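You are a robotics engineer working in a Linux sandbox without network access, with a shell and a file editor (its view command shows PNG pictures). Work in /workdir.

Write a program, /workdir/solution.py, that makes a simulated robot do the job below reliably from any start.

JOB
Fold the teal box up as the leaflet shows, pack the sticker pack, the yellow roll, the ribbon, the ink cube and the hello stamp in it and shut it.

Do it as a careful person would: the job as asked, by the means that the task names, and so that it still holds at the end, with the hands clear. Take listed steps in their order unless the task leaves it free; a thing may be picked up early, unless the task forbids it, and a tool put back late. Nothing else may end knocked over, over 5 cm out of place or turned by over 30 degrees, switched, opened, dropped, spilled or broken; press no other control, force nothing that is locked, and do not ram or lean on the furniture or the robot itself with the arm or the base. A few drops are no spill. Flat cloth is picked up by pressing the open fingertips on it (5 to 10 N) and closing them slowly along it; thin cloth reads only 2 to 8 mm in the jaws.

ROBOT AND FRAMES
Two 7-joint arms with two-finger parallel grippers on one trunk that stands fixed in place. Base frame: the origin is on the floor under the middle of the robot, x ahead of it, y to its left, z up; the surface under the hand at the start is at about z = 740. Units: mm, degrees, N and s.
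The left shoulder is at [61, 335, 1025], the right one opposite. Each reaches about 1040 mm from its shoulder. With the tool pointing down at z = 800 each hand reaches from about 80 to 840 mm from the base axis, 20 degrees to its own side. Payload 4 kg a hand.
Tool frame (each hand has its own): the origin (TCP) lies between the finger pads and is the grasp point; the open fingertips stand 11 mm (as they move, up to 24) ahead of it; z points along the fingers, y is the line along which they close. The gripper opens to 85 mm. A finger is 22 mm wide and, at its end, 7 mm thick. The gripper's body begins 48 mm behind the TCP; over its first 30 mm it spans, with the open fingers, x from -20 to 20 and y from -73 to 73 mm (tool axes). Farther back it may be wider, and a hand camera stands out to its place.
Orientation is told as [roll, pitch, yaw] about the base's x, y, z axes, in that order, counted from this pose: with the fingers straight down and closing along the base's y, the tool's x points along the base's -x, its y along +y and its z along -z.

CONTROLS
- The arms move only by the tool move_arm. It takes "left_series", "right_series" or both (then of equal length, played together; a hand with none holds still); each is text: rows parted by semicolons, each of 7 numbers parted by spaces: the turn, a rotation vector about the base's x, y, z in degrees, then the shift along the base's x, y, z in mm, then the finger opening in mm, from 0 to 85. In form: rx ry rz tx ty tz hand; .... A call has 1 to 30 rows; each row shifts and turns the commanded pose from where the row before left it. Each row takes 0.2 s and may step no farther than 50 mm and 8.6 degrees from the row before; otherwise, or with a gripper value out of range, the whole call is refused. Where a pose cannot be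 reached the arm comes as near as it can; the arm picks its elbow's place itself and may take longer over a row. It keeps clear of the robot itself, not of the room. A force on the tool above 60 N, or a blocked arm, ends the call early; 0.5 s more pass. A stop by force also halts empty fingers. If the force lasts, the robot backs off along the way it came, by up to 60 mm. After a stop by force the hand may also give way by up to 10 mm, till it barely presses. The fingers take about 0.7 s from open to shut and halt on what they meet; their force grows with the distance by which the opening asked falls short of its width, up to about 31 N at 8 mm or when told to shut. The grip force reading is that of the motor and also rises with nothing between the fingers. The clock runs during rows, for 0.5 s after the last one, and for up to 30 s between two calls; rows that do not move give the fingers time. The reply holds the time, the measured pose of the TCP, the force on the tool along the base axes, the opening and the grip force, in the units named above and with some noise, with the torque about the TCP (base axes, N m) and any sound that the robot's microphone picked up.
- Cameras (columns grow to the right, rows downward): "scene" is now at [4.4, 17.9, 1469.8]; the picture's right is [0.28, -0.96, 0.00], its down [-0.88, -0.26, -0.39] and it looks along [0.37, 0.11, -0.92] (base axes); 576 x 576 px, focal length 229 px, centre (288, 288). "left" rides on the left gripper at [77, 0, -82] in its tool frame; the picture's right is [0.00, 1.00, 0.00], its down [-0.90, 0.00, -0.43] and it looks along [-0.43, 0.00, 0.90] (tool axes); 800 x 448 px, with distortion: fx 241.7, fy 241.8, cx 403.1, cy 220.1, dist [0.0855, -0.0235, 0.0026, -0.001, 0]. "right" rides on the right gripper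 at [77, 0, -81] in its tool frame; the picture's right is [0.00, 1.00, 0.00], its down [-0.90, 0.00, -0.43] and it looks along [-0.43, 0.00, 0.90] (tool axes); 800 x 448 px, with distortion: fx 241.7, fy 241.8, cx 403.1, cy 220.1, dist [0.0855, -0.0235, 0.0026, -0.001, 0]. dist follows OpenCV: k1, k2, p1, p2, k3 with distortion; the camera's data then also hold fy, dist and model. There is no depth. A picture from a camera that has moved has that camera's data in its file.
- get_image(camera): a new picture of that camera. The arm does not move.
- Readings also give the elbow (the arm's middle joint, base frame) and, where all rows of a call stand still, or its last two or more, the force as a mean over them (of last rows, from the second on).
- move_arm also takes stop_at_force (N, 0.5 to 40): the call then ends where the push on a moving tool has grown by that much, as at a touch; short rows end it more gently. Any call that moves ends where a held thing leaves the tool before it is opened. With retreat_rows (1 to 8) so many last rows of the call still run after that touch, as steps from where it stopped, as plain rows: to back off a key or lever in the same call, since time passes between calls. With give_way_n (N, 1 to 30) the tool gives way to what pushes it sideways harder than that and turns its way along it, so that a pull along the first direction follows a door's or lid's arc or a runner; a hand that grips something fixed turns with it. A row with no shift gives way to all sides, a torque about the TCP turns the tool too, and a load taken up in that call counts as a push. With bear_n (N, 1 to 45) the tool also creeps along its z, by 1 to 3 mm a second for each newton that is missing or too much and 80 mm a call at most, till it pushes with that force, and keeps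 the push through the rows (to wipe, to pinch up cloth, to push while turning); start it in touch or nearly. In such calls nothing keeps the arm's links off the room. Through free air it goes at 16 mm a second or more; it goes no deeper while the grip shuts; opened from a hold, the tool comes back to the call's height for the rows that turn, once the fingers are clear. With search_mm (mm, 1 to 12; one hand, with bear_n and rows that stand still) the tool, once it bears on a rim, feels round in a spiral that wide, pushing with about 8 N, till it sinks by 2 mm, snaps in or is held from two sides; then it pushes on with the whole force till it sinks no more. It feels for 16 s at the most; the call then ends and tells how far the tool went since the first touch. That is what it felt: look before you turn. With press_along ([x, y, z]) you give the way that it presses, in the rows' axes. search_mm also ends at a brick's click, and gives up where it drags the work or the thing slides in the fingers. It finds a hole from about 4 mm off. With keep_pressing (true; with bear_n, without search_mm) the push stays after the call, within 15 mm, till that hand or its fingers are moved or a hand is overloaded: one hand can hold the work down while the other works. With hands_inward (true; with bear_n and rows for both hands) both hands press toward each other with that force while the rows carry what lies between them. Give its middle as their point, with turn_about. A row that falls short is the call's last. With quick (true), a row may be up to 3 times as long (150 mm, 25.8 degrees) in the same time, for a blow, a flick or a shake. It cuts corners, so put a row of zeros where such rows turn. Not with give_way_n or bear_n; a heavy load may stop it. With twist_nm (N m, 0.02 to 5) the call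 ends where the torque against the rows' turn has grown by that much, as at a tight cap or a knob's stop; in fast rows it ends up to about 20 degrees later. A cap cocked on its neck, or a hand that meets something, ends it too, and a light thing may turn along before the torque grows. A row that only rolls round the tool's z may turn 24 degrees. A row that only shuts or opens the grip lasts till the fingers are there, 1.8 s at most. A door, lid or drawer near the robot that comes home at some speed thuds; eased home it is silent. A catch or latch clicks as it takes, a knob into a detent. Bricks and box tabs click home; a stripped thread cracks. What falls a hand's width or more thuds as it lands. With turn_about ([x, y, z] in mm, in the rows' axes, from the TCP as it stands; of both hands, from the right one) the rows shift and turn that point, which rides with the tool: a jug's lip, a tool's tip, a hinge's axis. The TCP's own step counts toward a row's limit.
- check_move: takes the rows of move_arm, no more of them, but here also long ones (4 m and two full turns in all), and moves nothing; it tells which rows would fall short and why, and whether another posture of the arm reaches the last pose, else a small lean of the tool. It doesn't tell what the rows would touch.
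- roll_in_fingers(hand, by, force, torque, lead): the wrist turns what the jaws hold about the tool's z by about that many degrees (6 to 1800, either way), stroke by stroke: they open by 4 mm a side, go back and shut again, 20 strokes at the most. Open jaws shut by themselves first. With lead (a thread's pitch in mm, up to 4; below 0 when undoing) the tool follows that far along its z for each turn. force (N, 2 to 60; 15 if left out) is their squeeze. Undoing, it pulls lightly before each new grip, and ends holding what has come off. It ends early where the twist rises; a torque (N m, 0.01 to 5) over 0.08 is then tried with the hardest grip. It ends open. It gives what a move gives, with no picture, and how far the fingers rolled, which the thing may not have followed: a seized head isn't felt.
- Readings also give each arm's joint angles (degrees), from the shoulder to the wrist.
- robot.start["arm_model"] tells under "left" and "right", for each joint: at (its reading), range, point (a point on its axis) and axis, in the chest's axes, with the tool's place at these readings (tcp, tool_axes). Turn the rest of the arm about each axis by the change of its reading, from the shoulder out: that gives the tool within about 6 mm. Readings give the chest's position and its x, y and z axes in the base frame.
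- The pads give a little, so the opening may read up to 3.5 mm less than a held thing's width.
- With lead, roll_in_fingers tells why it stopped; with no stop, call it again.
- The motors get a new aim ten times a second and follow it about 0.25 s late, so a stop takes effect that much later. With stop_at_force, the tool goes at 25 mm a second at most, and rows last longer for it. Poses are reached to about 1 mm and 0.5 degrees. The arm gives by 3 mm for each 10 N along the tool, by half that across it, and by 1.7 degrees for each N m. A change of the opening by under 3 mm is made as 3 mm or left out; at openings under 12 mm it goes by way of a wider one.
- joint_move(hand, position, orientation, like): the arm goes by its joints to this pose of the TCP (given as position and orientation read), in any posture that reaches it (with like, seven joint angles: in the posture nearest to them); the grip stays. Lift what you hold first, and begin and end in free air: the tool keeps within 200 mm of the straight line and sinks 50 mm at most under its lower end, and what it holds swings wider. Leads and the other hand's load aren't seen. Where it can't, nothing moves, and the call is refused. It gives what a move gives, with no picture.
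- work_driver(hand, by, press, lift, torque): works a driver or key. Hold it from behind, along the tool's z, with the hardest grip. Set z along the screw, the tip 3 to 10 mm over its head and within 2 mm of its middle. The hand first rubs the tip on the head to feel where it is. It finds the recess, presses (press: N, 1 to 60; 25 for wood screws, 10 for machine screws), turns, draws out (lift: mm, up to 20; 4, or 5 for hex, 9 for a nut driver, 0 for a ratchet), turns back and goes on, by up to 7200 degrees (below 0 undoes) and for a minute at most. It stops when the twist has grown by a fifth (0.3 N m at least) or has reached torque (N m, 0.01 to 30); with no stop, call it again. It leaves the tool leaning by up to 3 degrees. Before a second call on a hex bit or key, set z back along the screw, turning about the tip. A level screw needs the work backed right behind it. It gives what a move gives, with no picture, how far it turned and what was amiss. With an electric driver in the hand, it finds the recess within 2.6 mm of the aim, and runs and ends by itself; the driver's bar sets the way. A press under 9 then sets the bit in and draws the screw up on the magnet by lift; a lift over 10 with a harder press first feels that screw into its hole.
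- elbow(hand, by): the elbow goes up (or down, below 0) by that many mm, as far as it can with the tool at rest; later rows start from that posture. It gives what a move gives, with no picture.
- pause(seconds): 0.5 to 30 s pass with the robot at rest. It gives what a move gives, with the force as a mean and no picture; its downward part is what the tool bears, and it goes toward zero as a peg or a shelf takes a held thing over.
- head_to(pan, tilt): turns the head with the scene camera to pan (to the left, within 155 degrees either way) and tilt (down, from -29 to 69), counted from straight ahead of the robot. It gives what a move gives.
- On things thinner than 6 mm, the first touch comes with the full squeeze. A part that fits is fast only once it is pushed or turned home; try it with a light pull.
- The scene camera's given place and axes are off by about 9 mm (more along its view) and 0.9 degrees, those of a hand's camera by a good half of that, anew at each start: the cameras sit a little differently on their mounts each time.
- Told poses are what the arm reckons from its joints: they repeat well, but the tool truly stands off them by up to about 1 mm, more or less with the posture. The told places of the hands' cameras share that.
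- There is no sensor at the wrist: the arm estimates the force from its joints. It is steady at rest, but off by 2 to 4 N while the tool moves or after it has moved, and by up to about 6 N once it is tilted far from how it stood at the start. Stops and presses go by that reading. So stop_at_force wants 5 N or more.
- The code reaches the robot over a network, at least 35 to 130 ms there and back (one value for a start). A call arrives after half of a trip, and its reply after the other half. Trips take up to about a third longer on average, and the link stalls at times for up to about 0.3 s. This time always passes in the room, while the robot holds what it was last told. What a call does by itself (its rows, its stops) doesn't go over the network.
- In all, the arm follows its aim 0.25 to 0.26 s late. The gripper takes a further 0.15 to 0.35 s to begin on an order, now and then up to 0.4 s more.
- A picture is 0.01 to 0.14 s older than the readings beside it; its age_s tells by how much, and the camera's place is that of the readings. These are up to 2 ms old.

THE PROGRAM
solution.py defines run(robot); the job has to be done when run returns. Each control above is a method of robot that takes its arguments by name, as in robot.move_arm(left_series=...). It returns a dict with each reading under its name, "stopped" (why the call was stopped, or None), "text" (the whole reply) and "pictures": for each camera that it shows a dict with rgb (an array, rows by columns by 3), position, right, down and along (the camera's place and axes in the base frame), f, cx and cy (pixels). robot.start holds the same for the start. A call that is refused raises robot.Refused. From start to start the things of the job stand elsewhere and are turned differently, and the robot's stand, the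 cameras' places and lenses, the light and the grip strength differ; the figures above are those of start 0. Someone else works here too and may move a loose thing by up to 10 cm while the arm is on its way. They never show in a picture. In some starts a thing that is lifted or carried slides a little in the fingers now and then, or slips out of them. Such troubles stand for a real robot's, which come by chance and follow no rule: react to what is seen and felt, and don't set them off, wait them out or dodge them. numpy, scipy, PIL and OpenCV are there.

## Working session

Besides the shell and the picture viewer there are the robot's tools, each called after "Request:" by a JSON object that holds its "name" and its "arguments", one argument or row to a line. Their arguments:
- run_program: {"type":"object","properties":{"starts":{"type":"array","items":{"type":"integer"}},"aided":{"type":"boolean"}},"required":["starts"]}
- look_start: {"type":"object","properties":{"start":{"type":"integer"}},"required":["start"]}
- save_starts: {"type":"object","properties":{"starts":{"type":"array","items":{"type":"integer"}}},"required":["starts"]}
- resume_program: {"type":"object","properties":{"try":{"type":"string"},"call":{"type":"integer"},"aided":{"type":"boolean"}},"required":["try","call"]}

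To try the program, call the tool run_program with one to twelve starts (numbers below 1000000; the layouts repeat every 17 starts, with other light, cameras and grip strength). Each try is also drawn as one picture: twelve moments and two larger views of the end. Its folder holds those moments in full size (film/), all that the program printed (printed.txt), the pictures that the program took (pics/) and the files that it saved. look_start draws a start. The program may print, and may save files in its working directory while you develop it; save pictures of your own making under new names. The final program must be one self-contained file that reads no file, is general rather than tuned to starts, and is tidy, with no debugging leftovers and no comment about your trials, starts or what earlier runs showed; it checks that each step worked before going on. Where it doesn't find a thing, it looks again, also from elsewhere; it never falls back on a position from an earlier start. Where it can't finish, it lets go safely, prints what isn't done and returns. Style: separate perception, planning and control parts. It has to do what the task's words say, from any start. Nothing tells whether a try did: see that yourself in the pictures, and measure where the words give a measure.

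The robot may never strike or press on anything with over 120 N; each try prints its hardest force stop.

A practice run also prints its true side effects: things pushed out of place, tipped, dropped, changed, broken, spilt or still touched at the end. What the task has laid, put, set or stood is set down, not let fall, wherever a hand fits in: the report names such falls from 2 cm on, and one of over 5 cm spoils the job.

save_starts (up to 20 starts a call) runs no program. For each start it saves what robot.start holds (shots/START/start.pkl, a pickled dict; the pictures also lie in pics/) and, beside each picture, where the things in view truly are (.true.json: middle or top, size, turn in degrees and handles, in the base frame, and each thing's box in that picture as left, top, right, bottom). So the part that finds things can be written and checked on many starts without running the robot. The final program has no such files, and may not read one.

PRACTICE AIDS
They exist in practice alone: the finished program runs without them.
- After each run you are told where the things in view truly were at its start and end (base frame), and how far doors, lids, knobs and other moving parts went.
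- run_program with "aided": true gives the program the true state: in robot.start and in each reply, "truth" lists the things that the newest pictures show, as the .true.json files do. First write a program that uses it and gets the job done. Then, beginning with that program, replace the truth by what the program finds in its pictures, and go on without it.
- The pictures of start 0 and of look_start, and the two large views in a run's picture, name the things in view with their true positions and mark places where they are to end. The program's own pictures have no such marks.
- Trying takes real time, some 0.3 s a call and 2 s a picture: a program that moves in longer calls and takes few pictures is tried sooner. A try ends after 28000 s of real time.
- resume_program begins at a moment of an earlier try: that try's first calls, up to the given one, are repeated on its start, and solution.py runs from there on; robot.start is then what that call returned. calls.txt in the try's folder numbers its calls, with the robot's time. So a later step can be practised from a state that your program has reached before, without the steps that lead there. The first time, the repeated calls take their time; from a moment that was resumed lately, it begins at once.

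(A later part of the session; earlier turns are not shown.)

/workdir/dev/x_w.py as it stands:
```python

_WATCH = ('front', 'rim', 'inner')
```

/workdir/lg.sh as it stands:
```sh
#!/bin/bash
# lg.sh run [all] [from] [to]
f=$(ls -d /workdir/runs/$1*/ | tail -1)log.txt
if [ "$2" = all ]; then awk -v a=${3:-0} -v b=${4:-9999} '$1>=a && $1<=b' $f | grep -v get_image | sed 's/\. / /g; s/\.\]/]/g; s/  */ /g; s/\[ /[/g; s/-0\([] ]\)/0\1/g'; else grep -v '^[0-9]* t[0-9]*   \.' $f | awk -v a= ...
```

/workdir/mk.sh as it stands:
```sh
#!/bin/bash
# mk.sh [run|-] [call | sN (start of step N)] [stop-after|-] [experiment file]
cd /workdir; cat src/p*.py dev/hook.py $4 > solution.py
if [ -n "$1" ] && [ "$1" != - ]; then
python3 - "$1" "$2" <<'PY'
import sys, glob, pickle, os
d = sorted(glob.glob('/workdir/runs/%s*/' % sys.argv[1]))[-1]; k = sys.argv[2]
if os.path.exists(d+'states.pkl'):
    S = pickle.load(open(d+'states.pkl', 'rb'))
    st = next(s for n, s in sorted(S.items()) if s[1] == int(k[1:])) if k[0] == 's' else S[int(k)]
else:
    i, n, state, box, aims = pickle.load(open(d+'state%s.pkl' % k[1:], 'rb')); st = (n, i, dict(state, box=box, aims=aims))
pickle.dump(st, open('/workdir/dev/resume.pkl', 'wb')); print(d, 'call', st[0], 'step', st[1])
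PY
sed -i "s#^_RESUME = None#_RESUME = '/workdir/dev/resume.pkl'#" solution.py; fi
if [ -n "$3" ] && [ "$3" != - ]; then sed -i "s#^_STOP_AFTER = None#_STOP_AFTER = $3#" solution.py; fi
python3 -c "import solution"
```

Request:
{"name": "resume_program", "arguments": {
  "try": "053_start14",
  "call": 266,
  "aided": true
}}

```text
start 14: the program ran to its end; ended at 776 s after 81 calls; force stops 0; side effects: none; picture: runs/054_start14/film.png
truly, at the start (base frame, mm): teal box middle [493.0, -213.0, 741.0], turned 179.0 degrees; sticker pack middle [442.0, 82.0, 748.0], turned -137.0 degrees; teal box inside top [493.0, -215.0, 743.0], turned 179.0 degrees; yellow roll middle [559.0, 100.0, 751.0], turned 87.0 degrees; ribbon middle [347.0, 65.0, 749.0], turned 105.0 degrees; ink cube middle [412.0, 184.0, 749.0], turned 37.0 degrees; hello stamp middle [506.0, 185.0, 750.0], turned -159.0 degrees; black thumb nut middle [550.0, 400.0, 867.0], turned -90.0 degrees; white drive gear middle [550.0, 400.0, 853.0], turned -90.0 degrees; orange collar middle [550.0, 400.0, 841.0], turned -90.0 degrees; new roller middle [500.0, 280.0, 754.0], turned -90.0 degrees; ball bearing middle [550.0, 400.0, 829.0], turned -90.0 degrees; brass sleeve middle [550.0, 400.0, 815.0], turned -90.0 degrees; green guide wheel middle [550.0, 400.0, 801.0], turned -90.0 degrees; worn roller middle [550.0, 400.0, 782.0], turned -90.0 degrees; teal box front wall middle [494.0, -109.0, 741.0], turned to -0.0 degrees (shut 90.0, open 0.0)
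truly, at the end (base frame, mm): teal box inside top [441.0, -228.0, 743.0], turned -179.0 degrees; teal box wall top middle [439.0, -148.0, 787.0], turned to 80.3 degrees (shut 90.0, open 0.0); teal box front wall middle [439.0, -145.0, 764.0], turned to 89.4 degrees (shut 90.0, open 0.0); teal box lid flap middle [439.0, -156.0, 771.0], turned to 87.9 degrees (shut 90.0, open 0.0); teal box inner wall middle [439.0, -152.0, 765.0], turned to 98.7 degrees (shut 90.0, open 0.0); teal box left front ear middle [498.0, -147.0, 765.0], turned to 89.6 degrees (shut 90.0, open 0.0); teal box back wall middle [442.0, -309.0, 764.0], turned to 87.6 degrees (shut 90.0, open 0.0); teal box lid middle [441.0, -233.0, 788.0], turned to 91.6 degrees (shut 90.0, open 0.0); teal box left back ear middle [503.0, -304.0, 764.0], turned to 89.4 degrees (shut 90.0, open 0.0); teal box right lid wing middle [361.0, -231.0, 771.0], turned to 99.0 degrees (shut 90.0, open 0.0); teal box left lid wing middle [520.0, -229.0, 771.0], turned to 98.7 degrees (shut 90.0, open 0.0); teal box right side middle [354.0, -228.0, 764.0], turned to 89.0 degrees (shut 90.0, open 0.0); teal box left side middle [527.0, -225.0, 764.0], turned to 89.0 degrees (shut 90.0, open 0.0); teal box leaflet middle [763.0, -223.0, 873.0], turned -93.0 degrees; new roller middle [500.0, 280.0, 754.0], turned -90.0 degrees
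truly, parts that move: teal box front wall turns from 90 (shut) to 0 (open) degrees: -0 at the start, -0.2 to 90.7 on the way, 89.4 at the end; teal box back wall turns from 90 (shut) to 0 (open) degrees: 0.3 at the start, -0.1 to 91.1 on the way, 87.6 at the end; teal box right back ear turns from 90 (shut) to 0 (open) degrees: 88 at the start, 87 to 103.1 on the way, 89.4 at the end; teal box left back ear turns from 90 (shut) to 0 (open) degrees: 88 at the start, 87.1 to 103.1 on the way, 89.4 at the end; teal box right front ear turns from 90 (shut) to 0 (open) degrees: 85.8 at the start, 85.8 to 122.9 on the way, 89.6 at the end; teal box right side turns from 90 (shut) to 0 (open) degrees: 79.5 at the start, 79.5 to 90.5 on the way, 89 at the end; teal box left side turns from 90 (shut) to 0 (open) degrees: 77.6 at the start, 77.6 to 90.5 on the way, 89 at the end; teal box wall top turns from 90 (shut) to 0 (open) degrees: -0 at the start, -0 to 98.5 on the way, 80.3 at the end
done t=776
```

```bash
cd /workdir; W=330 ./lg.sh 054_start14 | sed 's/fs .*inner [0-9/?]*//; s/ fw.*//' | grep -v " M " ; ./lg.sh 054_start14 all 322 400 | cut -c1-120 | grep -v travel
```

```text
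266 t0 ===== 8 packing the yellow roll
268 t619 T left cube [-19.7 415.1 -56.9] e[-0.5 -0.1 -2.5] roll [126. 327.4 -1.4] e[0.2 -0.4 0. ] stamp [74.9 414. 19.6] e[0.1 -0. 0. ]
281 t641 T left roll [43.5 34.3 -1.4] e[-0.3 -1. 0. ] pack [-31.3 24.9 -1.4] e[-0.9 -0.2 -2. ]
281 t641 ===== 9 packing the ribbon
283 t646 T left ribbon [-85.9 295.9 -1.4] e[0.8 -0.8 0. ] cube [-18.3 412.1 -53.9] e[0.5 -1.9 0.5]
296 t667 T left ribbon [45.4 -35.1 -1.4] e[-0.7 -0.8 0. ] roll [43.4 34.5 -1.4] e[-0.3 -1.3 0. ] pack [-32.2 24.5 -1.4] e[-1.6 -1.1 -2. ]
296 t667 ===== 10 packing the ink cube
298 t674 T left cube [-18.7 414.8 -56.9] e[0.5 0.4 -2.5]
311 t701 T left ribbon [45.4 -35.3 -1.4] e[-0.6 -0.7 0. ] cube [-52.1 -40.6 -4.4] e[-1.9 -1.5 -5. ] roll [43.6 34.3 -1.4] e[-0.2 -1.3 0. ] pack [-31.5 24.1 -1.4] e[-1. -1.3 -2. ]
311 t701 ===== 11 packing the hello stamp
313 t706 T left stamp [76.6 412.6 19.6] e[1.5 -0.3 0. ]
326 t729 T left ribbon [45.1 -35.3 -1.4] e[-0.8 -0.5 0. ] cube [-52.2 -40.5 85.6] e[-1.9 -1. -5. ] roll [43.4 34.3 -1.4] e[-0.2 -0.9 0. ] pack [-31.8 24. -1.4] e[-1. -1.1 -2. ] stamp [-4.4 -40.5 -2.9] e[0.9 0.1 -3.5]
326 t729 ===== 12 shutting the box
347 t776 !! done t=776
322 t724 place 1707 l [-9 -40 35] F[-1 1 4] w30.0 r [-68 -329 260] F[0 1 -2] w0.0 
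323 t726 unload 1714 l [-9 -40 33] F[-1 0 0] w36.8 r [-68 -329 260] F[0 1 -2] w0.0 
324 t727 unload 1715 l [-9 -39 90] F[0 1 1] w36.8 r [-68 -329 260] F[0 1 -2] w0.0 
325 t729 reach_over 1401 l [-46 0 151] F[0 -1 2] w85.2 r [-68 -329 260] F[0 0 -2] w0.0 
326 t729 M 0.88 all 0.88 [441.3 -229.3 1.4] err [1.3 0.7 -0.6] fs 89/89 ns 88/89 ffe 81/90 fbe 87/87 nfe 84/90 nbe 87/87
326 t729 T left ribbon [45.1 -35.3 -1.4] e[-0.8 -0.5 0 ] cube [-52.2 -40.5 85.6] e[-1.9 -1 -5 ] roll [43.4 34.3 -1.4] e[
326 t729 ===== 12 shutting the box
329 t734 M 0.84 0.71 all 0.78 [440.4 -232.5 1.1] err [0.4 -2.5 -0.9] fs 89/89 ns 90/89 ffe 81/90 fbe 86/87 nfe 84/90 nbe
330 t738 act 1753 l [-1 80 84] F[-1 0 0] w0.0 r [2 -286 200] F[0 -2 -5] w85.2 
331 t739 act 1754 l [0 77 75] F[-4 2 11] w0.0 r [2 -286 200] F[0 -2 -5] w85.2 
332 t741 act 1755 l [0 77 75] F[-3 2 11] w0.0 r [0 -289 70] F[1 -2 0] w85.2 
333 t748 act 1756 l [0 77 75] F[-3 2 11] w0.0 r [0 -65 86] F[0 -3 0] w85.2 
334 t749 act 1756 l [0 77 75] F[-3 2 11] w0.0 r [0 -62 71] F[-3 -2 2] w85.2 
335 t751 act 1757 l [-1 123 84] F[-2 0 0] w0.0 r [1 -62 71] F[-3 -2 1] w85.2 
336 t753 act 1758 l [0 127 108] F[0 0 2] w0.0 r [0 -51 65] F[0 -2 0] w85.2 
337 t754 act 1760 l [0 127 108] F[0 0 2] w0.0 r [0 -51 65] F[-1 -2 0] w85.2 
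338 t759 act 1761 l [0 75 92] F[0 6 0] w0.0 r [1 -52 67] F[0 -3 3] w86.4 
339 t761 act 1763 l [0 81 75] F[0 3 -1] w0.0 r [1 -47 60] F[-1 -4 4] w85.6 
340 t763 act 1765 l [0 106 81] F[0 1 1] w0.0 r [1 -46 59] F[-2 -4 2] w86.0 
341 t764 act 1766 l [-1 176 141] F[0 0 1] w0.0 r [1 -46 59] F[-2 -4 2] w86.0 
342 t768 act 1767 l [0 175 141] F[0 1 2] w0.0 r [1 -43 52] F[0 -2 2] w85.6 
343 t769 act 1768 l [0 175 141] F[0 1 1] w0.0 r [0 -46 61] F[0 0 -3] w85.2 
344 t773 act 1769 l [0 175 141] F[0 1 1] w0.0 r [1 -50 86] F[0 0 -3] w85.2 
345 t776 act 1770 l [0 175 141] F[0 1 1] w0.0 r [1 -91 196] F[0 0 -3] w85.2 
347 t776 M 0.62 0.87 all 0.81 [440.3 -228.9 0.6] err [-0.7 -2.9 -0.4] fs 92/89 ns 91/89 ffe 81/90 fbe 86/89 nfe 82/90 nb
347 t776 !! done t=776
```

View /workdir/runs/054_start14/film.png

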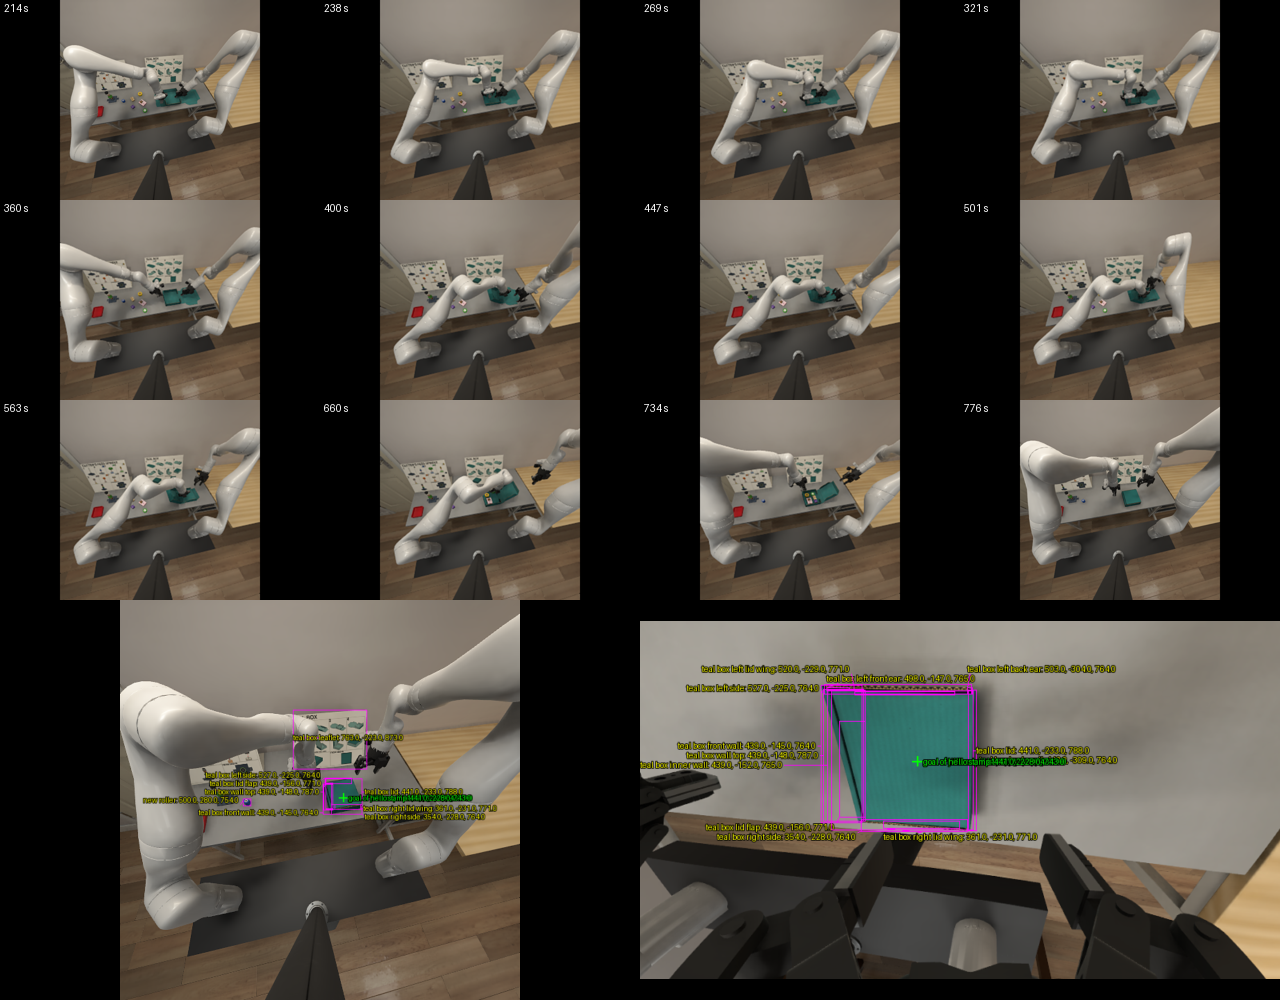

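```bash
cd /workdir; ./mk.sh - - - dev/x_w.py; cat > sum.sh <<'EOF'
#!/bin/bash
# sum.sh run-prefix : step times, setbacks, last measure
for d in /workdir/runs/$1*/; do echo "## $(basename $d)"; awk '/=====/{printf "%s@%s ", $4, $1} END{print ""}' $d/log.txt; grep '!!' $d/log.txt | cut -c1-170; grep ' M ' $d/log.txt | tail -1 | sed 's/  */ /g; s/.*err/err/' | cut -c1-220; done
EOF
chmod +x sum.sh
```

```text
(no output)
```

Request:
{"name": "run_program", "arguments": {
  "starts": [18,36,54,73,92,110],
  "aided": true
}}

```text
start 18: the program ran to its end; ended at 1185 s after 537 calls; force stops 0; side effects: none; picture: runs/055_start18/film.png
truly, at the start (base frame, mm): teal box middle [402.0, -199.0, 741.0], turned 170.0 degrees; sticker pack middle [590.0, 133.0, 748.0], turned -83.0 degrees; teal box inside top [401.0, -201.0, 743.0], turned 170.0 degrees; yellow roll middle [290.0, 123.0, 751.0], turned -173.0 degrees; ribbon middle [481.0, 64.0, 749.0], turned 157.0 degrees; ink cube middle [654.0, 103.0, 749.0], turned 2.0 degrees; hello stamp middle [401.0, 202.0, 750.0], turned -180.0 degrees; teal box leaflet middle [696.0, -181.0, 873.0], turned -92.0 degrees; teal box left side middle [509.0, -219.0, 741.0], turned to 0.0 degrees (shut 90.0, open 0.0); teal box left front ear middle [528.0, -114.0, 741.0], turned to -0.0 degrees (shut 90.0, open 0.0); black thumb nut middle [500.0, 400.0, 867.0], turned -90.0 degrees; white drive gear middle [500.0, 400.0, 853.0], turned -90.0 degrees; teal box front wall middle [420.0, -96.0, 741.0], turned to -0.0 degrees (shut 90.0, open 0.0); teal box wall top middle [425.0, -71.0, 741.0], turned to -0.0 degrees (shut 90.0, open 0.0); teal box inner wall middle [430.0, -46.0, 741.0],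 turned to 0.0 degrees (shut 90.0, open 0.0); teal box left back ear middle [490.0, -321.0, 741.0], turned to 0.0 degrees (shut 90.0, open 0.0)
truly, at the end (base frame, mm): teal box middle [412.0, -101.0, 741.0], turned -179.0 degrees; sticker pack middle [379.0, -78.0, 751.0], turned 1.0 degrees; teal box inside top [412.0, -103.0, 743.0], turned -179.0 degrees; yellow roll middle [453.0, -68.0, 754.0], turned -171.0 degrees; ribbon middle [461.0, -134.0, 752.0], turned 158.0 degrees; ink cube middle [361.0, -142.0, 752.0], turned -89.0 degrees; hello stamp middle [408.0, -152.0, 753.0], turned -179.0 degrees; black thumb nut middle [500.0, 400.0, 867.0], turned -90.0 degrees; white drive gear middle [500.0, 400.0, 853.0], turned -90.0 degrees; scrap tray middle [370.0, 525.0, 752.0], turned -90.0 degrees; teal box lid flap middle [417.0, -333.0, 889.0], turned to 48.2 degrees (shut 90.0, open 0.0); green guide wheel middle [500.0, 400.0, 801.0], turned -90.0 degrees; worn roller middle [500.0, 400.0, 782.0], turned -90.0 degrees; teal box right lid wing middle [334.0, -268.0, 836.0], turned to 90.6 degrees (shut 90.0, open 0.0); teal box lid middle [416.0, -275.0, 821.0], turned to 0.0 degrees (shut 90.0, open 0.0); teal box left lid wing middle [494.0, -264.0, 836.0], turned to 99.4 degrees (shut 90.0, open 0.0)
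truly, parts that move: teal box left side turns from 90 (shut) to 0 (open) degrees: 0 at the start, 0 to 151.5 on the way, 88.7 at the end; teal box left front ear turns from 90 (shut) to 0 (open) degrees: -0 at the start, -46.3 to 147.6 on the way, 89.6 at the end; teal box front wall turns from 90 (shut) to 0 (open) degrees: -0 at the start, -0.1 to 90.7 on the way, 89.4 at the end; teal box wall top turns from 90 (shut) to 0 (open) degrees: -0 at the start, -0 to 98.5 on the way, 80.6 at the end; teal box inner wall turns from 90 (shut) to 0 (open) degrees: 0 at the start, 0 to 109.1 on the way, 98.4 at the end; teal box left back ear turns from 90 (shut) to 0 (open) degrees: 0 at the start, -46.2 to 157.1 on the way, 88.5 at the end; teal box lid turns from 90 (shut) to 0 (open) degrees: 0 at the start, -0.4 to 4.7 on the way, 0 at the end; teal box back wall turns from 90 (shut) to 0 (open) degrees: -0 at the start, -0.1 to 91.2 on the way, 40.7 at the end
packing the ink cube: it is not to be seen
packing the ink cube: it is not to be seen
packing the ink cube: it was not found at close range
packing the ink cube: it was not found at close range
packing the ink cube: it is not to be seen
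shutting the lid: the box is not where it was
Stopped at shutting the box the box was lost from sight

start 36: the program ran to its end; ended at 570 s after 239 calls; force stops 0; side effects: none; picture: runs/055_start36/film.png
truly, at the start (base frame, mm): teal box middle [365.0, -180.0, 741.0], turned 176.0 degrees; sticker pack middle [609.0, 106.0, 748.0], turned 28.0 degrees; teal box inside top [365.0, -181.0, 743.0], turned 176.0 degrees; yellow roll middle [395.0, 116.0, 751.0], turned -44.0 degrees; ribbon middle [499.0, 210.0, 749.0], turned 63.0 degrees; ink cube middle [414.0, 37.0, 749.0], turned 133.0 degrees; hello stamp middle [321.0, 75.0, 750.0], turned -177.0 degrees; black thumb nut middle [500.0, 400.0, 867.0], turned -90.0 degrees; white drive gear middle [500.0, 400.0, 853.0], turned -90.0 degrees; orange collar middle [500.0, 400.0, 841.0], turned -90.0 degrees; ball bearing middle [500.0, 400.0, 829.0], turned -90.0 degrees; brass sleeve middle [500.0, 400.0, 815.0], turned -90.0 degrees; new roller middle [450.0, 280.0, 754.0], turned -90.0 degrees; green guide wheel middle [500.0, 400.0, 801.0], turned -90.0 degrees; worn roller middle [500.0, 400.0, 782.0], turned -90.0 degrees; teal box left side middle [474.0, -188.0, 741.0], turned to 0.0 degrees (shut 90.0, open 0.0)
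truly, at the end (base frame, mm): teal box middle [433.0, -237.0, 741.0], turned 177.0 degrees; sticker pack middle [609.0, 106.0, 748.0], turned 28.0 degrees; teal box inside top [432.0, -238.0, 743.0], turned 177.0 degrees; yellow roll middle [395.0, 116.0, 751.0], turned -44.0 degrees; ribbon middle [499.0, 210.0, 749.0], turned 63.0 degrees; ink cube middle [414.0, 37.0, 749.0], turned 133.0 degrees; hello stamp middle [321.0, 75.0, 750.0], turned -177.0 degrees; teal box inner wall middle [437.0, -148.0, 791.0], turned to 72.3 degrees (shut 90.0, open 0.0); teal box wall top middle [438.0, -127.0, 781.0], turned to 35.9 degrees (shut 90.0, open 0.0); teal box right front ear middle [376.0, -154.0, 767.0], turned to 85.9 degrees (shut 90.0, open 0.0); teal box right back ear middle [366.0, -313.0, 766.0], turned to 87.4 degrees (shut 90.0, open 0.0); teal box left back ear middle [492.0, -317.0, 766.0], turned to 90.8 degrees (shut 90.0, open 0.0); teal box front wall middle [437.0, -141.0, 759.0], turned to 52.1 degrees (shut 90.0, open 0.0); teal box back wall middle [428.0, -341.0, 742.0], turned to 0.1 degrees (shut 90.0, open 0.0); teal box right side middle [344.0, -232.0, 764.0], turned to 84.7 degrees (shut 90.0, open 0.0); teal box left side middle [521.0, -241.0, 764.0], turned to 85.6 degrees (shut 90.0, open 0.0)
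truly, parts that move: teal box left side turns from 90 (shut) to 0 (open) degrees: 0 at the start, 0 to 155.8 on the way, 85.6 at the end; teal box lid turns from 90 (shut) to 0 (open) degrees: 0 at the start, -0.5 to 0 on the way, -0.5 at the end; teal box back wall turns from 90 (shut) to 0 (open) degrees: -0 at the start, -0.1 to 1.1 on the way, 0.1 at the end; teal box inner wall turns from 90 (shut) to 0 (open) degrees: 0 at the start, 0 to 125.1 on the way, 72.3 at the end; teal box wall top turns from 90 (shut) to 0 (open) degrees: -0 at the start, -0 to 59.8 on the way, 35.9 at the end; teal box front wall turns from 90 (shut) to 0 (open) degrees: -0 at the start, -0.2 to 90.7 on the way, 52.1 at the end; teal box right lid wing turns from 90 (shut) to 0 (open) degrees: 0 at the start, 0 to 0.1 on the way, 0.1 at the end; teal box left lid wing turns from 90 (shut) to 0 (open) degrees: 0 at the start, 0 to 0 on the way, 0 at the end
Stopped at the front wall locking the front wall did not work

start 54: the program ran to its end; ended at 784 s after 367 calls; force stops 0; side effects: none; picture: runs/055_start54/film.png
truly, at the start (base frame, mm): teal box middle [471.0, -214.0, 741.0], turned -165.0 degrees; sticker pack middle [488.0, 25.0, 748.0], turned -169.0 degrees; teal box inside top [471.0, -215.0, 743.0], turned -165.0 degrees; yellow roll middle [493.0, 201.0, 751.0], turned -1.0 degrees; ribbon middle [436.0, 119.0, 749.0], turned 14.0 degrees; ink cube middle [354.0, 125.0, 749.0], turned -91.0 degrees; hello stamp middle [602.0, 125.0, 750.0], turned -156.0 degrees; black thumb nut middle [550.0, 400.0, 867.0], turned -90.0 degrees; white drive gear middle [550.0, 400.0, 853.0], turned -90.0 degrees; orange collar middle [550.0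, 400.0, 841.0], turned -90.0 degrees; ball bearing middle [550.0, 400.0, 829.0], turned -90.0 degrees; brass sleeve middle [550.0, 400.0, 815.0], turned -90.0 degrees; green guide wheel middle [550.0, 400.0, 801.0], turned -90.0 degrees; worn roller middle [550.0, 400.0, 782.0], turned -90.0 degrees; new roller middle [500.0, 280.0, 754.0], turned -90.0 degrees; teal box left side middle [576.0, -185.0, 741.0], turned to 0.0 degrees (shut 90.0, open 0.0)
truly, at the end (base frame, mm): teal box middle [445.0, -227.0, 741.0], turned -178.0 degrees; teal box inside top [445.0, -229.0, 743.0], turned -178.0 degrees; teal box wall top middle [442.0, -148.0, 787.0], turned to 81.5 degrees (shut 90.0, open 0.0); teal box front wall middle [442.0, -145.0, 764.0], turned to 89.4 degrees (shut 90.0, open 0.0); teal box inner wall middle [443.0, -152.0, 765.0], turned to 97.5 degrees (shut 90.0, open 0.0); teal box lid flap middle [443.0, -156.0, 767.0], turned to 87.1 degrees (shut 90.0, open 0.0); teal box left front ear middle [501.0, -147.0, 764.0], turned to 89.6 degrees (shut 90.0, open 0.0); teal box back wall middle [447.0, -309.0, 764.0], turned to 87.8 degrees (shut 90.0, open 0.0); teal box lid middle [445.0, -234.0, 786.0], turned to 92.6 degrees (shut 90.0, open 0.0); teal box left back ear middle [509.0, -303.0, 764.0], turned to 89.5 degrees (shut 90.0, open 0.0); teal box right lid wing middle [364.0, -233.0, 769.0], turned to 92.3 degrees (shut 90.0, open 0.0); teal box left lid wing middle [527.0, -228.0, 769.0], turned to 91.2 degrees (shut 90.0, open 0.0); teal box right side middle [358.0, -230.0, 764.0], turned to 89.1 degrees (shut 90.0, open 0.0); teal box left side middle [532.0, -224.0, 764.0], turned to 89.1 degrees (shut 90.0, open 0.0); teal box leaflet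 middle [776.0, -197.0, 873.0], turned -88.0 degrees; new roller middle [500.0, 280.0, 754.0], turned -90.0 degrees
truly, parts that move: teal box left side turns from 90 (shut) to 0 (open) degrees: 0 at the start, 0 to 148.5 on the way, 89.1 at the end; teal box lid turns from 90 (shut) to 0 (open) degrees: 0 at the start, -0.2 to 92.6 on the way, 92.6 at the end; teal box inner wall turns from 90 (shut) to 0 (open) degrees: 0 at the start, 0 to 108.1 on the way, 97.5 at the end; teal box back wall turns from 90 (shut) to 0 (open) degrees: -0 at the start, -0.2 to 91.4 on the way, 87.8 at the end; teal box left lid wing turns from 90 (shut) to 0 (open) degrees: 0 at the start, 0 to 163.4 on the way, 91.2 at the end; teal box wall top turns from 90 (shut) to 0 (open) degrees: -0 at the start, -0 to 98 on the way, 81.5 at the end; teal box front wall turns from 90 (shut) to 0 (open) degrees: -0 at the start, -0.2 to 90.7 on the way, 89.4 at the end; teal box left front ear turns from 90 (shut) to 0 (open) degrees: -0 at the start, -34.8 to 152.9 on the way, 89.6 at the end
packing the yellow roll: it is not between the fingers
packing the hello stamp: it slipped out of the fingers
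done t=784

start 73: the program ran to its end; ended at 711 s after 323 calls; force stops 0; side effects: none; picture: runs/055_start73/film.png
truly, at the start (base frame, mm): teal box middle [388.0, -228.0, 741.0], turned 172.0 degrees; sticker pack middle [369.0, 82.0, 748.0], turned -104.0 degrees; teal box inside top [388.0, -230.0, 743.0], turned 172.0 degrees; yellow roll middle [358.0, 177.0, 751.0], turned 91.0 degrees; ribbon middle [476.0, 43.0, 749.0], turned 8.0 degrees; ink cube middle [284.0, 67.0, 749.0], turned -111.0 degrees; hello stamp middle [494.0, 217.0, 750.0], turned 79.0 degrees; black thumb nut middle [450.0, 400.0, 867.0], turned -90.0 degrees; white drive gear middle [450.0, 400.0, 853.0], turned -90.0 degrees; orange collar middle [450.0, 400.0, 841.0], turned -90.0 degrees; ball bearing middle [450.0, 400.0, 829.0], turned -90.0 degrees; brass sleeve middle [450.0, 400.0, 815.0], turned -90.0 degrees; green guide wheel middle [450.0, 400.0, 801.0], turned -90.0 degrees; new roller middle [400.0, 280.0, 754.0], turned -90.0 degrees; worn roller middle [450.0, 400.0, 782.0], turned -90.0 degrees; feed spindle leaflet middle [679.0, 400.0, 873.0], turned -90.0 degrees
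truly, at the end (base frame, mm): teal box inside top [404.0, -240.0, 743.0], turned -179.0 degrees; teal box wall top middle [403.0, -160.0, 787.0], turned to 80.6 degrees (shut 90.0, open 0.0); teal box front wall middle [403.0, -156.0, 764.0], turned to 89.4 degrees (shut 90.0, open 0.0); teal box inner wall middle [403.0, -163.0, 765.0], turned to 98.4 degrees (shut 90.0, open 0.0); teal box lid flap middle [403.0, -168.0, 769.0], turned to 87.6 degrees (shut 90.0, open 0.0); teal box left front ear middle [461.0, -159.0, 764.0], turned to 89.6 degrees (shut 90.0, open 0.0); teal box back wall middle [406.0, -321.0, 764.0], turned to 87.7 degrees (shut 90.0, open 0.0); teal box lid middle [404.0, -245.0, 787.0], turned to 92.1 degrees (shut 90.0, open 0.0); teal box left back ear middle [467.0, -315.0, 764.0], turned to 89.5 degrees (shut 90.0, open 0.0); teal box right lid wing middle [323.0, -244.0, 770.0], turned to 91.4 degrees (shut 90.0, open 0.0); teal box left lid wing middle [484.0, -240.0, 770.0], turned to 99.0 degrees (shut 90.0, open 0.0); teal box right side middle [317.0, -240.0, 764.0], turned to 89.1 degrees (shut 90.0, open 0.0); teal box left side middle [491.0, -236.0, 764.0], turned to 89.1 degrees (shut 90.0, open 0.0); teal box leaflet middle [681.0, -164.0, 873.0], turned -91.0 degrees; new roller middle [400.0, 280.0, 754.0], turned -90.0 degrees
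truly, parts that move: teal box lid turns from 90 (shut) to 0 (open) degrees: 0 at the start, -0.2 to 92.1 on the way, 92.1 at the end; teal box back wall turns from 90 (shut) to 0 (open) degrees: -0 at the start, -0.1 to 91.1 on the way, 87.7 at the end; teal box inner wall turns from 90 (shut) to 0 (open) degrees: 0 at the start, 0 to 109.8 on the way, 98.4 at the end; teal box wall top turns from 90 (shut) to 0 (open) degrees: -0 at the start, -0 to 97.5 on the way, 80.6 at the end; teal box right lid wing turns from 90 (shut) to 0 (open) degrees: 0 at the start, 0 to 163.1 on the way, 91.4 at the end; teal box front wall turns from 90 (shut) to 0 (open) degrees: -0 at the start, -0.2 to 90.7 on the way, 89.4 at the end; teal box left lid wing turns from 90 (shut) to 0 (open) degrees: 0 at the start, 0 to 171.1 on the way, 99 at the end; teal box right back ear turns from 90 (shut) to 0 (open) degrees: 0 at the start, -52.4 to 155.4 on the way, 89.5 at the end
done t=711

start 92: the program ran to its end; ended at 783 s after 330 calls; force stops 0; side effects: none; picture: runs/055_start92/film.png
truly, at the start (base frame, mm): teal box middle [487.0, -228.0, 741.0], turned -170.0 degrees; sticker pack middle [530.0, 92.0, 748.0], turned 71.0 degrees; teal box inside top [487.0, -230.0, 743.0], turned -170.0 degrees; yellow roll middle [452.0, 56.0, 751.0], turned -86.0 degrees; ribbon middle [379.0, 234.0, 749.0], turned -18.0 degrees; ink cube middle [567.0, -10.0, 749.0], turned -45.0 degrees; hello stamp middle [606.0, 186.0, 750.0], turned -82.0 degrees; black thumb nut middle [550.0, 400.0, 867.0], turned -90.0 degrees; white drive gear middle [550.0, 400.0, 853.0], turned -90.0 degrees; orange collar middle [550.0, 400.0, 841.0], turned -90.0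 degrees; teal box back wall middle [504.0, -331.0, 741.0], turned to -0.0 degrees (shut 90.0, open 0.0); new roller middle [500.0, 280.0, 754.0], turned -90.0 degrees; teal box left side middle [594.0, -210.0, 741.0], turned to 0.0 degrees (shut 90.0, open 0.0); ball bearing middle [550.0, 400.0, 829.0], turned -90.0 degrees; teal box front wall middle [469.0, -125.0, 741.0], turned to -0.0 degrees (shut 90.0, open 0.0); teal box right side middle [379.0, -247.0, 741.0], turned to 0.0 degrees (shut 90.0, open 0.0)
truly, at the end (base frame, mm): teal box middle [443.0, -231.0, 741.0], turned -179.0 degrees; sticker pack middle [411.0, -203.0, 751.0], turned 0.0 degrees; teal box inside top [443.0, -232.0, 743.0], turned -179.0 degrees; yellow roll middle [452.0, 56.0, 751.0], turned -86.0 degrees; ribbon middle [379.0, 234.0, 749.0], turned -18.0 degrees; teal box right side middle [356.0, -232.0, 764.0], turned to 88.7 degrees (shut 90.0, open 0.0); teal box wall top middle [442.0, -152.0, 787.0], turned to 80.2 degrees (shut 90.0, open 0.0); teal box right front ear middle [383.0, -153.0, 765.0], turned to 89.6 degrees (shut 90.0, open 0.0); teal box inner wall middle [442.0, -156.0, 766.0], turned to 98.7 degrees (shut 90.0, open 0.0); teal box right back ear middle [382.0, -311.0, 764.0], turned to 87.3 degrees (shut 90.0, open 0.0); teal box front wall middle [442.0, -149.0, 764.0], turned to 89.4 degrees (shut 90.0, open 0.0); teal box lid flap middle [445.0, -466.0, 885.0], turned to 50.6 degrees (shut 90.0, open 0.0); teal box back wall middle [444.0, -330.0, 756.0], turned to 39.3 degrees (shut 90.0, open 0.0); teal box left front ear middle [500.0, -151.0, 765.0], turned to 89.6 degrees (shut 90.0, open 0.0); teal box left side middle [530.0, -230.0, 764.0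], turned to 88.7 degrees (shut 90.0, open 0.0); teal box left back ear middle [505.0, -310.0, 764.0], turned to 86.3 degrees (shut 90.0, open 0.0)
truly, parts that move: teal box back wall turns from 90 (shut) to 0 (open) degrees: -0 at the start, -0.2 to 91 on the way, 39.3 at the end; teal box left side turns from 90 (shut) to 0 (open) degrees: 0 at the start, 0 to 147.3 on the way, 88.7 at the end; teal box front wall turns from 90 (shut) to 0 (open) degrees: -0 at the start, -0.1 to 90.7 on the way, 89.4 at the end; teal box right side turns from 90 (shut) to 0 (open) degrees: 0 at the start, 0 to 155.4 on the way, 88.7 at the end; teal box lid turns from 90 (shut) to 0 (open) degrees: 0 at the start, -0.3 to 1.4 on the way, -0.2 at the end; teal box inner wall turns from 90 (shut) to 0 (open) degrees: 0 at the start, 0 to 110 on the way, 98.7 at the end; teal box left lid wing turns from 90 (shut) to 0 (open) degrees: 0 at the start, 0 to 169.6 on the way, 99 at the end; teal box wall top turns from 90 (shut) to 0 (open) degrees: -0 at the start, -0 to 98.5 on the way, 80.2 at the end
packing the sticker pack: there is no room to take it
packing the sticker pack: there is no room to take it
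packing the sticker pack: there is no room to take it
packing the sticker pack: there is no room to take it
packing the sticker pack: there is no room to take it
packing the sticker pack: there is no room to take it
Stopped at packing the sticker pack the sticker pack could not be packed

start 110: the program ran to its end; ended at 729 s after 327 calls; force stops 0; side effects: none; picture: runs/055_start110/film.png
truly, at the start (base frame, mm): teal box middle [396.0, -181.0, 741.0], turned 154.0 degrees; sticker pack middle [339.0, 145.0, 748.0], turned 164.0 degrees; teal box inside top [395.0, -183.0, 743.0], turned 154.0 degrees; yellow roll middle [640.0, 68.0, 751.0], turned -149.0 degrees; ribbon middle [535.0, 94.0, 749.0], turned -159.0 degrees; ink cube middle [298.0, 14.0, 749.0], turned -171.0 degrees; hello stamp middle [398.0, 58.0, 750.0], turned -44.0 degrees; black thumb nut middle [500.0, 400.0, 867.0], turned -90.0 degrees; white drive gear middle [500.0, 400.0, 853.0], turned -90.0 degrees; orange collar middle [500.0, 400.0, 841.0], turned -90.0 degrees; new roller middle [450.0, 280.0, 754.0], turned -90.0 degrees; ball bearing middle [500.0, 400.0, 829.0], turned -90.0 degrees; teal box left side middle [493.0, -230.0, 741.0], turned to 0.0 degrees (shut 90.0, open 0.0); brass sleeve middle [500.0, 400.0, 815.0], turned -90.0 degrees; green guide wheel middle [500.0, 400.0, 801.0], turned -90.0 degrees; teal box leaflet middle [726.0, -207.0, 873.0], turned -92.0 degrees
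truly, at the end (base frame, mm): teal box middle [425.0, -226.0, 741.0], turned -179.0 degrees; teal box inside top [425.0, -228.0, 743.0], turned -179.0 degrees; teal box wall top middle [423.0, -148.0, 787.0], turned to 79.8 degrees (shut 90.0, open 0.0); teal box front wall middle [423.0, -144.0, 764.0], turned to 89.4 degrees (shut 90.0, open 0.0); teal box lid flap middle [424.0, -156.0, 770.0], turned to 87.6 degrees (shut 90.0, open 0.0); teal box inner wall middle [423.0, -151.0, 766.0], turned to 99.1 degrees (shut 90.0, open 0.0); teal box left front ear middle [482.0, -146.0, 764.0], turned to 89.6 degrees (shut 90.0, open 0.0); teal box back wall middle [427.0, -309.0, 764.0], turned to 87.5 degrees (shut 90.0, open 0.0); teal box lid middle [425.0, -233.0, 787.0], turned to 92.0 degrees (shut 90.0, open 0.0); teal box left back ear middle [488.0, -303.0, 764.0], turned to 89.4 degrees (shut 90.0, open 0.0); teal box right lid wing middle [346.0, -231.0, 770.0], turned to 98.6 degrees (shut 90.0, open 0.0); teal box left lid wing middle [507.0, -228.0, 770.0], turned to 92.0 degrees (shut 90.0, open 0.0); teal box right side middle [338.0, -228.0, 764.0], turned to 89.0 degrees (shut 90.0, open 0.0); teal box left side middle [512.0, -224.0, 764.0], turned to 89.0 degrees (shut 90.0, open 0.0); teal box leaflet middle [726.0, -207.0, 873.0], turned -92.0 degrees; new roller middle [450.0, 280.0, 754.0], turned -90.0 degrees
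truly, parts that move: teal box left side turns from 90 (shut) to 0 (open) degrees: 0 at the start, 0 to 151.3 on the way, 89 at the end; teal box lid turns from 90 (shut) to 0 (open) degrees: -0 at the start, -0.3 to 92 on the way, 92 at the end; teal box back wall turns from 90 (shut) to 0 (open) degrees: -0 at the start, -0.1 to 91.2 on the way, 87.5 at the end; teal box inner wall turns from 90 (shut) to 0 (open) degrees: 0 at the start, 0 to 110.4 on the way, 99.1 at the end; teal box wall top turns from 90 (shut) to 0 (open) degrees: -0 at the start, -0 to 98.4 on the way, 79.8 at the end; teal box front wall turns from 90 (shut) to 0 (open) degrees: -0 at the start, -0.2 to 90.7 on the way, 89.4 at the end; teal box left lid wing turns from 90 (shut) to 0 (open) degrees: 0 at the start, 0 to 164.4 on the way, 92 at the end; teal box right lid wing turns from 90 (shut) to 0 (open) degrees: 0 at the start, 0 to 170.3 on the way, 98.6 at the end
done t=729
```

```bash
cd /workdir; ls -ld --time-style=full-iso runs/05* | awk '{print $7, $9}' | cut -c1-8,19-; ./sum.sh 055 | grep -v '!!'; W=200 ./lg.sh 055_start36 all 105 165 | sed 's/err .*front /front /; s/ The .*//' | cut -c1-150 | grep -v "travel\|get_set\|press "
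```

```text
15:00:35 runs/050_start0
15:04:40 runs/051_start0
15:16:40 runs/052_start14
15:55:58 runs/053_start14
16:24:44 runs/054_start14
16:59:39 runs/055_start110
17:20:18 runs/055_start18
16:54:53 runs/055_start36
17:02:14 runs/055_start54
16:57:52 runs/055_start73
17:00:39 runs/055_start92
## 055_start110
0@0 1@11 2@63 3@109 4@143 5@160 6@218 7@229 8@245 9@261 10@276 11@291 12@306 
err [-1. -2.7 0.2] fs 90/89 ns 92/89 ffe 81/90 fbe 87/89 nfe 83/90 nbe 88/89 front 88/89 rim 78/80 inner 97/99 back 87/88 lid 90/92 flap 86/88 fw 94/92 nw 102/99
## 055_start18
0@0 1@11 2@64 3@110 4@167 5@185 6@243 7@254 8@270 9@285 10@300 11@461 12@476 
err [ 50.3 -216.2 5.2] fs 86/89 ns 89/89 ffe 84/90 fbe 87/88 nfe 85/90 nbe 86/88 front 88/89 rim 81/81 inner 97/98 back 73/41 lid 0/0 flap 62/48 fw 99/99 nw 92/91
## 055_start36
0@0 1@11 2@64 3@110 
err [0.2 1.2 0.3] fs 86/86 ns 86/85 ffe 86/90 fbe 91/91 nfe 88/86 nbe 89/87 front 56/52 rim 52/36 inner 72/72
## 055_start54
0@0 1@11 2@63 3@110 4@141 5@159 6@224 7@235 8@252 9@282 10@297 11@312 12@346 
err [-2. -0.5 -0.1] fs 90/89 ns 92/89 ffe 83/90 fbe 85/90 nfe 88/90 nbe 89/90 front 89/89 rim 80/82 inner 97/98 back 87/88 lid 97/93 flap 86/87 fw 92/91 nw 94/92
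## 055_start73
0@0 1@11 2@63 3@109 4@142 5@159 6@215 7@226 8@242 9@257 10@272 11@287 12@302 
err [ 0.2 -0.6 0.4] fs 91/89 ns 92/89 ffe 84/90 fbe 87/90 nfe 84/90 nbe 87/90 front 89/89 rim 82/81 inner 97/98 back 88/88 lid 91/92 flap 86/88 fw 99/99 nw 95/91
## 055_start92
0@0 1@11 2@64 3@100 4@134 5@152 6@224 7@235 
err [ 0.5 1.3 -0.2] fs 90/89 ns 88/89 ffe 85/90 fbe 86/86 nfe 84/90 nbe 88/87 front 91/89 rim 80/80 inner 97/99 back 40/39 flap 50/51 fw 98/99 nw 100/99
106 t230 act 1500 l [-131 103 46] F[1 -2 2] w0.0 r [1 -59 23] F[-3 1 36] w0.0 front=0.1 rim=-0.0 inner=-0.0 
107 t236 act 1501 l [-59 53 47] F[3 -2 2] w0.0 r [1 -59 23] F[-2 1 36] w0.0 front=0.1 rim=-0.0 inner=-0.0 
108 t238 act 1502 l [-56 114 100] F[1 -1 -1] w0.0 r [1 -59 23] F[-2 1 37] w0.0 front=0.1 rim=-0.0 inner=-0.0 
110 t238 M 0.81 0.60 all 0.77 [427.1 -236.6 -0.5] err [0.1 -0.6 0.5] fs 79/79 ns 80/79 ffe 85/86 fbe 94/91 nfe 85/86 nbe 91/88
110 t238 ===== 3 the front wall
113 t249 crack 1469 l [-1 154 50] F[-1 -1 1] w60.8 r [1 -59 24] F[-2 1 36] w0.0 front=0.1 rim=-0.0 inner=-0.0 
114 t251 crack 1470 l [-1 154 34] F[0 -3 4] w60.3 r [1 -59 24] F[-2 1 36] w0.0 front=0.1 rim=-0.0 inner=-0.0 
115 t253 crack 1472 l [-1 148 21] F[-1 6 6] w62.0 r [1 -59 24] F[-2 1 36] w0.0 front=-0.0 rim=-0.0 inner=-0.0 
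116 t255 crack 1473 l [-1 146 20] F[-4 20 11] w64.0 r [1 -59 24] F[-5 -13 37] w0.0 front=-0.0 rim=-0.0 inner=0.0 
117 t259 crack 1479 l [0 136 47] F[-2 21 13] w64.0 r [1 -59 24] F[-5 -13 37] w0.0 front=-0.2 rim=14.0 inner=23.6 
118 t261 crack 1480 l [-2 149 37] F[2 -1 1] w60.8 r [1 -60 24] F[-1 0 37] w0.0 front=1.1 rim=1.2 inner=8.4 
119 t266 act 1552 l [1 112 75] F[1 2 2] w61.2 r [1 -60 24] F[-1 0 36] w0.0 front=16.8 rim=18.4 inner=42.2 
120 t270 act 1553 l [1 32 69] F[-1 0 7] w62.0 r [1 -60 23] F[-1 0 36] w0.0 front=82.6 rim=17.7 inner=91.3 
121 t275 act 1554 l [0 120 124] F[1 -3 2] w60.8 r [1 -60 23] F[-1 0 37] w0.0 front=40.7 rim=7.3 inner=49.1 
123 t275 M 0.84 0.74 all 0.83 [428.3 -236 -0.8] front 36/41 rim 51/7 inner 9/49
125 t288 act 1564 l [-42 169 63] F[-1 0 1] w40.7 r [0 -60 23] F[0 1 36] w0.0 front=40.7 rim=7.3 inner=49.1 
126 t294 act 1565 l [-42 65 59] F[1 2 7] w34.9 r [0 -60 23] F[0 1 36] w0.0 front=90.6 rim=16.9 inner=102.3 
127 t296 act 1567 l [-43 67 53] F[1 2 7] w29.5 r [1 -60 23] F[0 1 36] w0.0 front=90.6 rim=16.3 inner=115.8 
128 t297 act 1567 l [-43 69 51] F[-1 1 12] w26.0 r [1 -60 23] F[0 1 36] w0.0 front=90.4 rim=18.3 inner=120.7 
129 t299 act 1567 l [-43 72 47] F[-1 1 14] w21.6 r [1 -60 23] F[0 1 36] w0.0 front=90.4 rim=25.3 inner=125.1 
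130 t300 act 1567 l [-43 74 42] F[0 3 17] w17.6 r [1 -60 23] F[0 1 36] w0.0 front=90.5 rim=37.6 inner=124.0 
131 t302 act 1567 l [-42 77 38] F[0 0 11] w10.8 r [1 -60 23] F[0 1 36] w0.0 front=90.6 rim=54.1 inner=122.0 
132 t304 rock_tabs_home 1576 l [-42 78 37] F[3 -4 1] w9.2 r [1 -60 23] F[0 1 37] w0.0 front=90.6 rim=57.5 inner=121.7 
133 t307 rock_tabs_home 1580 l [-42 78 37] F[1 -3 2] w9.2 r [1 -60 23] F[0 0 37] w0.0 front=90.6 rim=59.3 inner=120.1 
134 t309 rock_tabs_home 1581 l [-42 77 38] F[3 -4 3] w16.4 r [1 -60 23] F[0 0 37] w0.0 front=90.1 rim=52.8 inner=119.0 
135 t311 rock_tabs_home 1576 l [-43 78 37] F[2 -4 3] w9.2 r [1 -60 23] F[0 0 36] w0.0 front=90.6 rim=57.5 inner=121.7 
136 t314 rock_tabs_home 1580 l [-42 77 37] F[1 -6 1] w9.2 r [1 -61 24] F[0 0 36] w0.0 front=90.6 rim=59.2 inner=120.2 
137 t315 rock_tabs_home 1581 l [-43 77 38] F[1 -4 0] w16.4 r [1 -60 24] F[0 0 36] w0.0 front=90.1 rim=53.7 inner=118.6 
138 t317 rock_tabs_home 1576 l [-42 77 37] F[2 -6 1] w9.2 r [1 -60 24] F[0 0 36] w0.0 front=90.6 rim=57.6 inner=121.7 
139 t320 rock_tabs_home 1580 l [-42 77 39] F[0 -5 4] w9.2 r [1 -61 24] F[1 -1 36] w0.0 front=90.6 rim=59.3 inner=120.1 
140 t323 rock_tabs_home 1581 l [-42 76 40] F[1 -4 2] w16.4 r [1 -61 24] F[1 0 36] w0.0 front=89.8 rim=53.9 inner=116.5 
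141 t325 rock_tabs_home 1576 l [-42 77 39] F[2 -4 3] w9.2 r [1 -61 24] F[1 0 36] w0.0 front=90.6 rim=57.6 inner=121.7 
142 t328 rock_tabs_home 1580 l [-42 77 41] F[1 -4 6] w9.2 r [2 -61 23] F[1 -1 37] w0.0 front=90.6 rim=59.1 inner=120.2 
143 t330 rock_tabs_home 1581 l [-43 75 42] F[2 -4 2] w16.4 r [2 -61 23] F[1 -1 36] w0.0 front=89.7 rim=53.5 inner=115.5 
144 t332 rock_tabs_home 1576 l [-42 76 40] F[0 -4 1] w9.2 r [2 -61 23] F[1 -1 36] w0.0 front=90.6 rim=57.5 inner=121.7 
145 t336 rock_tabs_home 1580 l [-41 76 42] F[1 -5 8] w9.2 r [2 -63 23] F[1 -3 37] w0.0 front=90.6 rim=59.2 inner=120.2 
146 t338 rock_tabs_home 1581 l [-41 75 44] F[2 -5 3] w16.4 r [2 -63 23] F[1 -3 37] w0.0 front=89.6 rim=53.1 inner=115.0 
147 t341 rock_tabs_home 1584 l [-42 79 111] F[0 -1 2] w45.2 r [2 -63 23] F[1 -2 36] w0.0 front=52.4 rim=33.4 inner=72.2 
148 t342 rock_tabs_home 1585 l [-43 138 130] F[1 -2 1] w45.2 r [2 -62 23] F[1 -3 37] w0.0 front=52.4 rim=33.4 inner=72.2 
150 t342 M 0.75 0.66 all 0.75 [430.6 -237.8 -1.4] front 55/52 rim 55/33 inner 50/72
152 t356 act 1564 l [-43 169 64] F[0 -2 2] w40.5 r [1 -60 23] F[1 -2 36] w0.0 front=52.4 rim=33.4 inner=72.2 
153 t362 act 1565 l [-41 64 56] F[1 2 5] w34.4 r [1 -60 23] F[1 -2 36] w0.0 front=90.7 rim=38.0 inner=84.9 
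154 t363 act 1567 l [-42 67 51] F[1 0 8] w29.3 r [1 -60 23] F[1 -2 36] w0.0 front=90.7 rim=40.6 inner=95.4 
155 t365 act 1567 l [-42 71 46] F[0 4 8] w23.2 r [1 -60 23] F[1 -2 36] w0.0 front=89.3 rim=44.5 inner=106.7 
156 t367 act 1567 l [-42 72 39] F[-1 -1 5] w21.1 r [1 -60 23] F[1 -2 36] w0.0 front=89.3 rim=47.6 inner=111.7 
157 t369 act 1567 l [-43 75 34] F[1 -2 2] w15.5 r [0 -60 25] F[0 1 5] w0.0 front=90.0 rim=51.4 inner=118.4 stopped in row 5 (left hand): the held thin
158 t370 act 1567 l [-42 75 34] F[0 -1 3] w15.5 r [1 -60 23] F[-1 -1 42] w0.0 front=90.0 rim=51.4 inner=118.3 
159 t372 act 1567 l [-42 78 32] F[1 -1 2] w9.2 r [0 -61 24] F[-1 1 6] w0.0 front=90.6 rim=58.0 inner=121.3 stopped in row 4 (left hand): the held thin
160 t373 act 1567 l [-42 78 32] F[2 -2 2] w9.9 r [1 -61 23] F[-3 -1 40] w0.0 front=90.5 rim=58.2 inner=119.9 
161 t374 rock_tabs_home 1576 l [-42 78 33] F[2 -4 -6] w9.2 r [0 -60 23] F[-3 -1 40] w0.0 front=90.6 rim=58.9 inner=120.4 
162 t377 rock_tabs_home 1580 l [-42 78 34] F[4 -2 -6] w9.2 r [1 -61 23] F[-2 -2 42] w0.0 front=90.5 rim=59.7 inner=119.7 
163 t380 rock_tabs_home 1581 l [-43 78 33] F[1 -4 4] w16.4 r [1 -60 23] F[-1 -2 42] w0.0 front=90.2 rim=53.1 inner=119.5 
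164 t382 rock_tabs_home 1576 l [-42 78 32] F[1 -5 2] w9.2 r [1 -60 23] F[-1 -2 42] w0.0 front=90.6 rim=57.8 inner=121.5 
165 t385 rock_tabs_home 1580 l [-42 78 34] F[1 -3 -5] w9.2 r [1 -61 23] F[-2 -3 43] w0.0 front=90.5 rim=59.6 inner=119.8 
```

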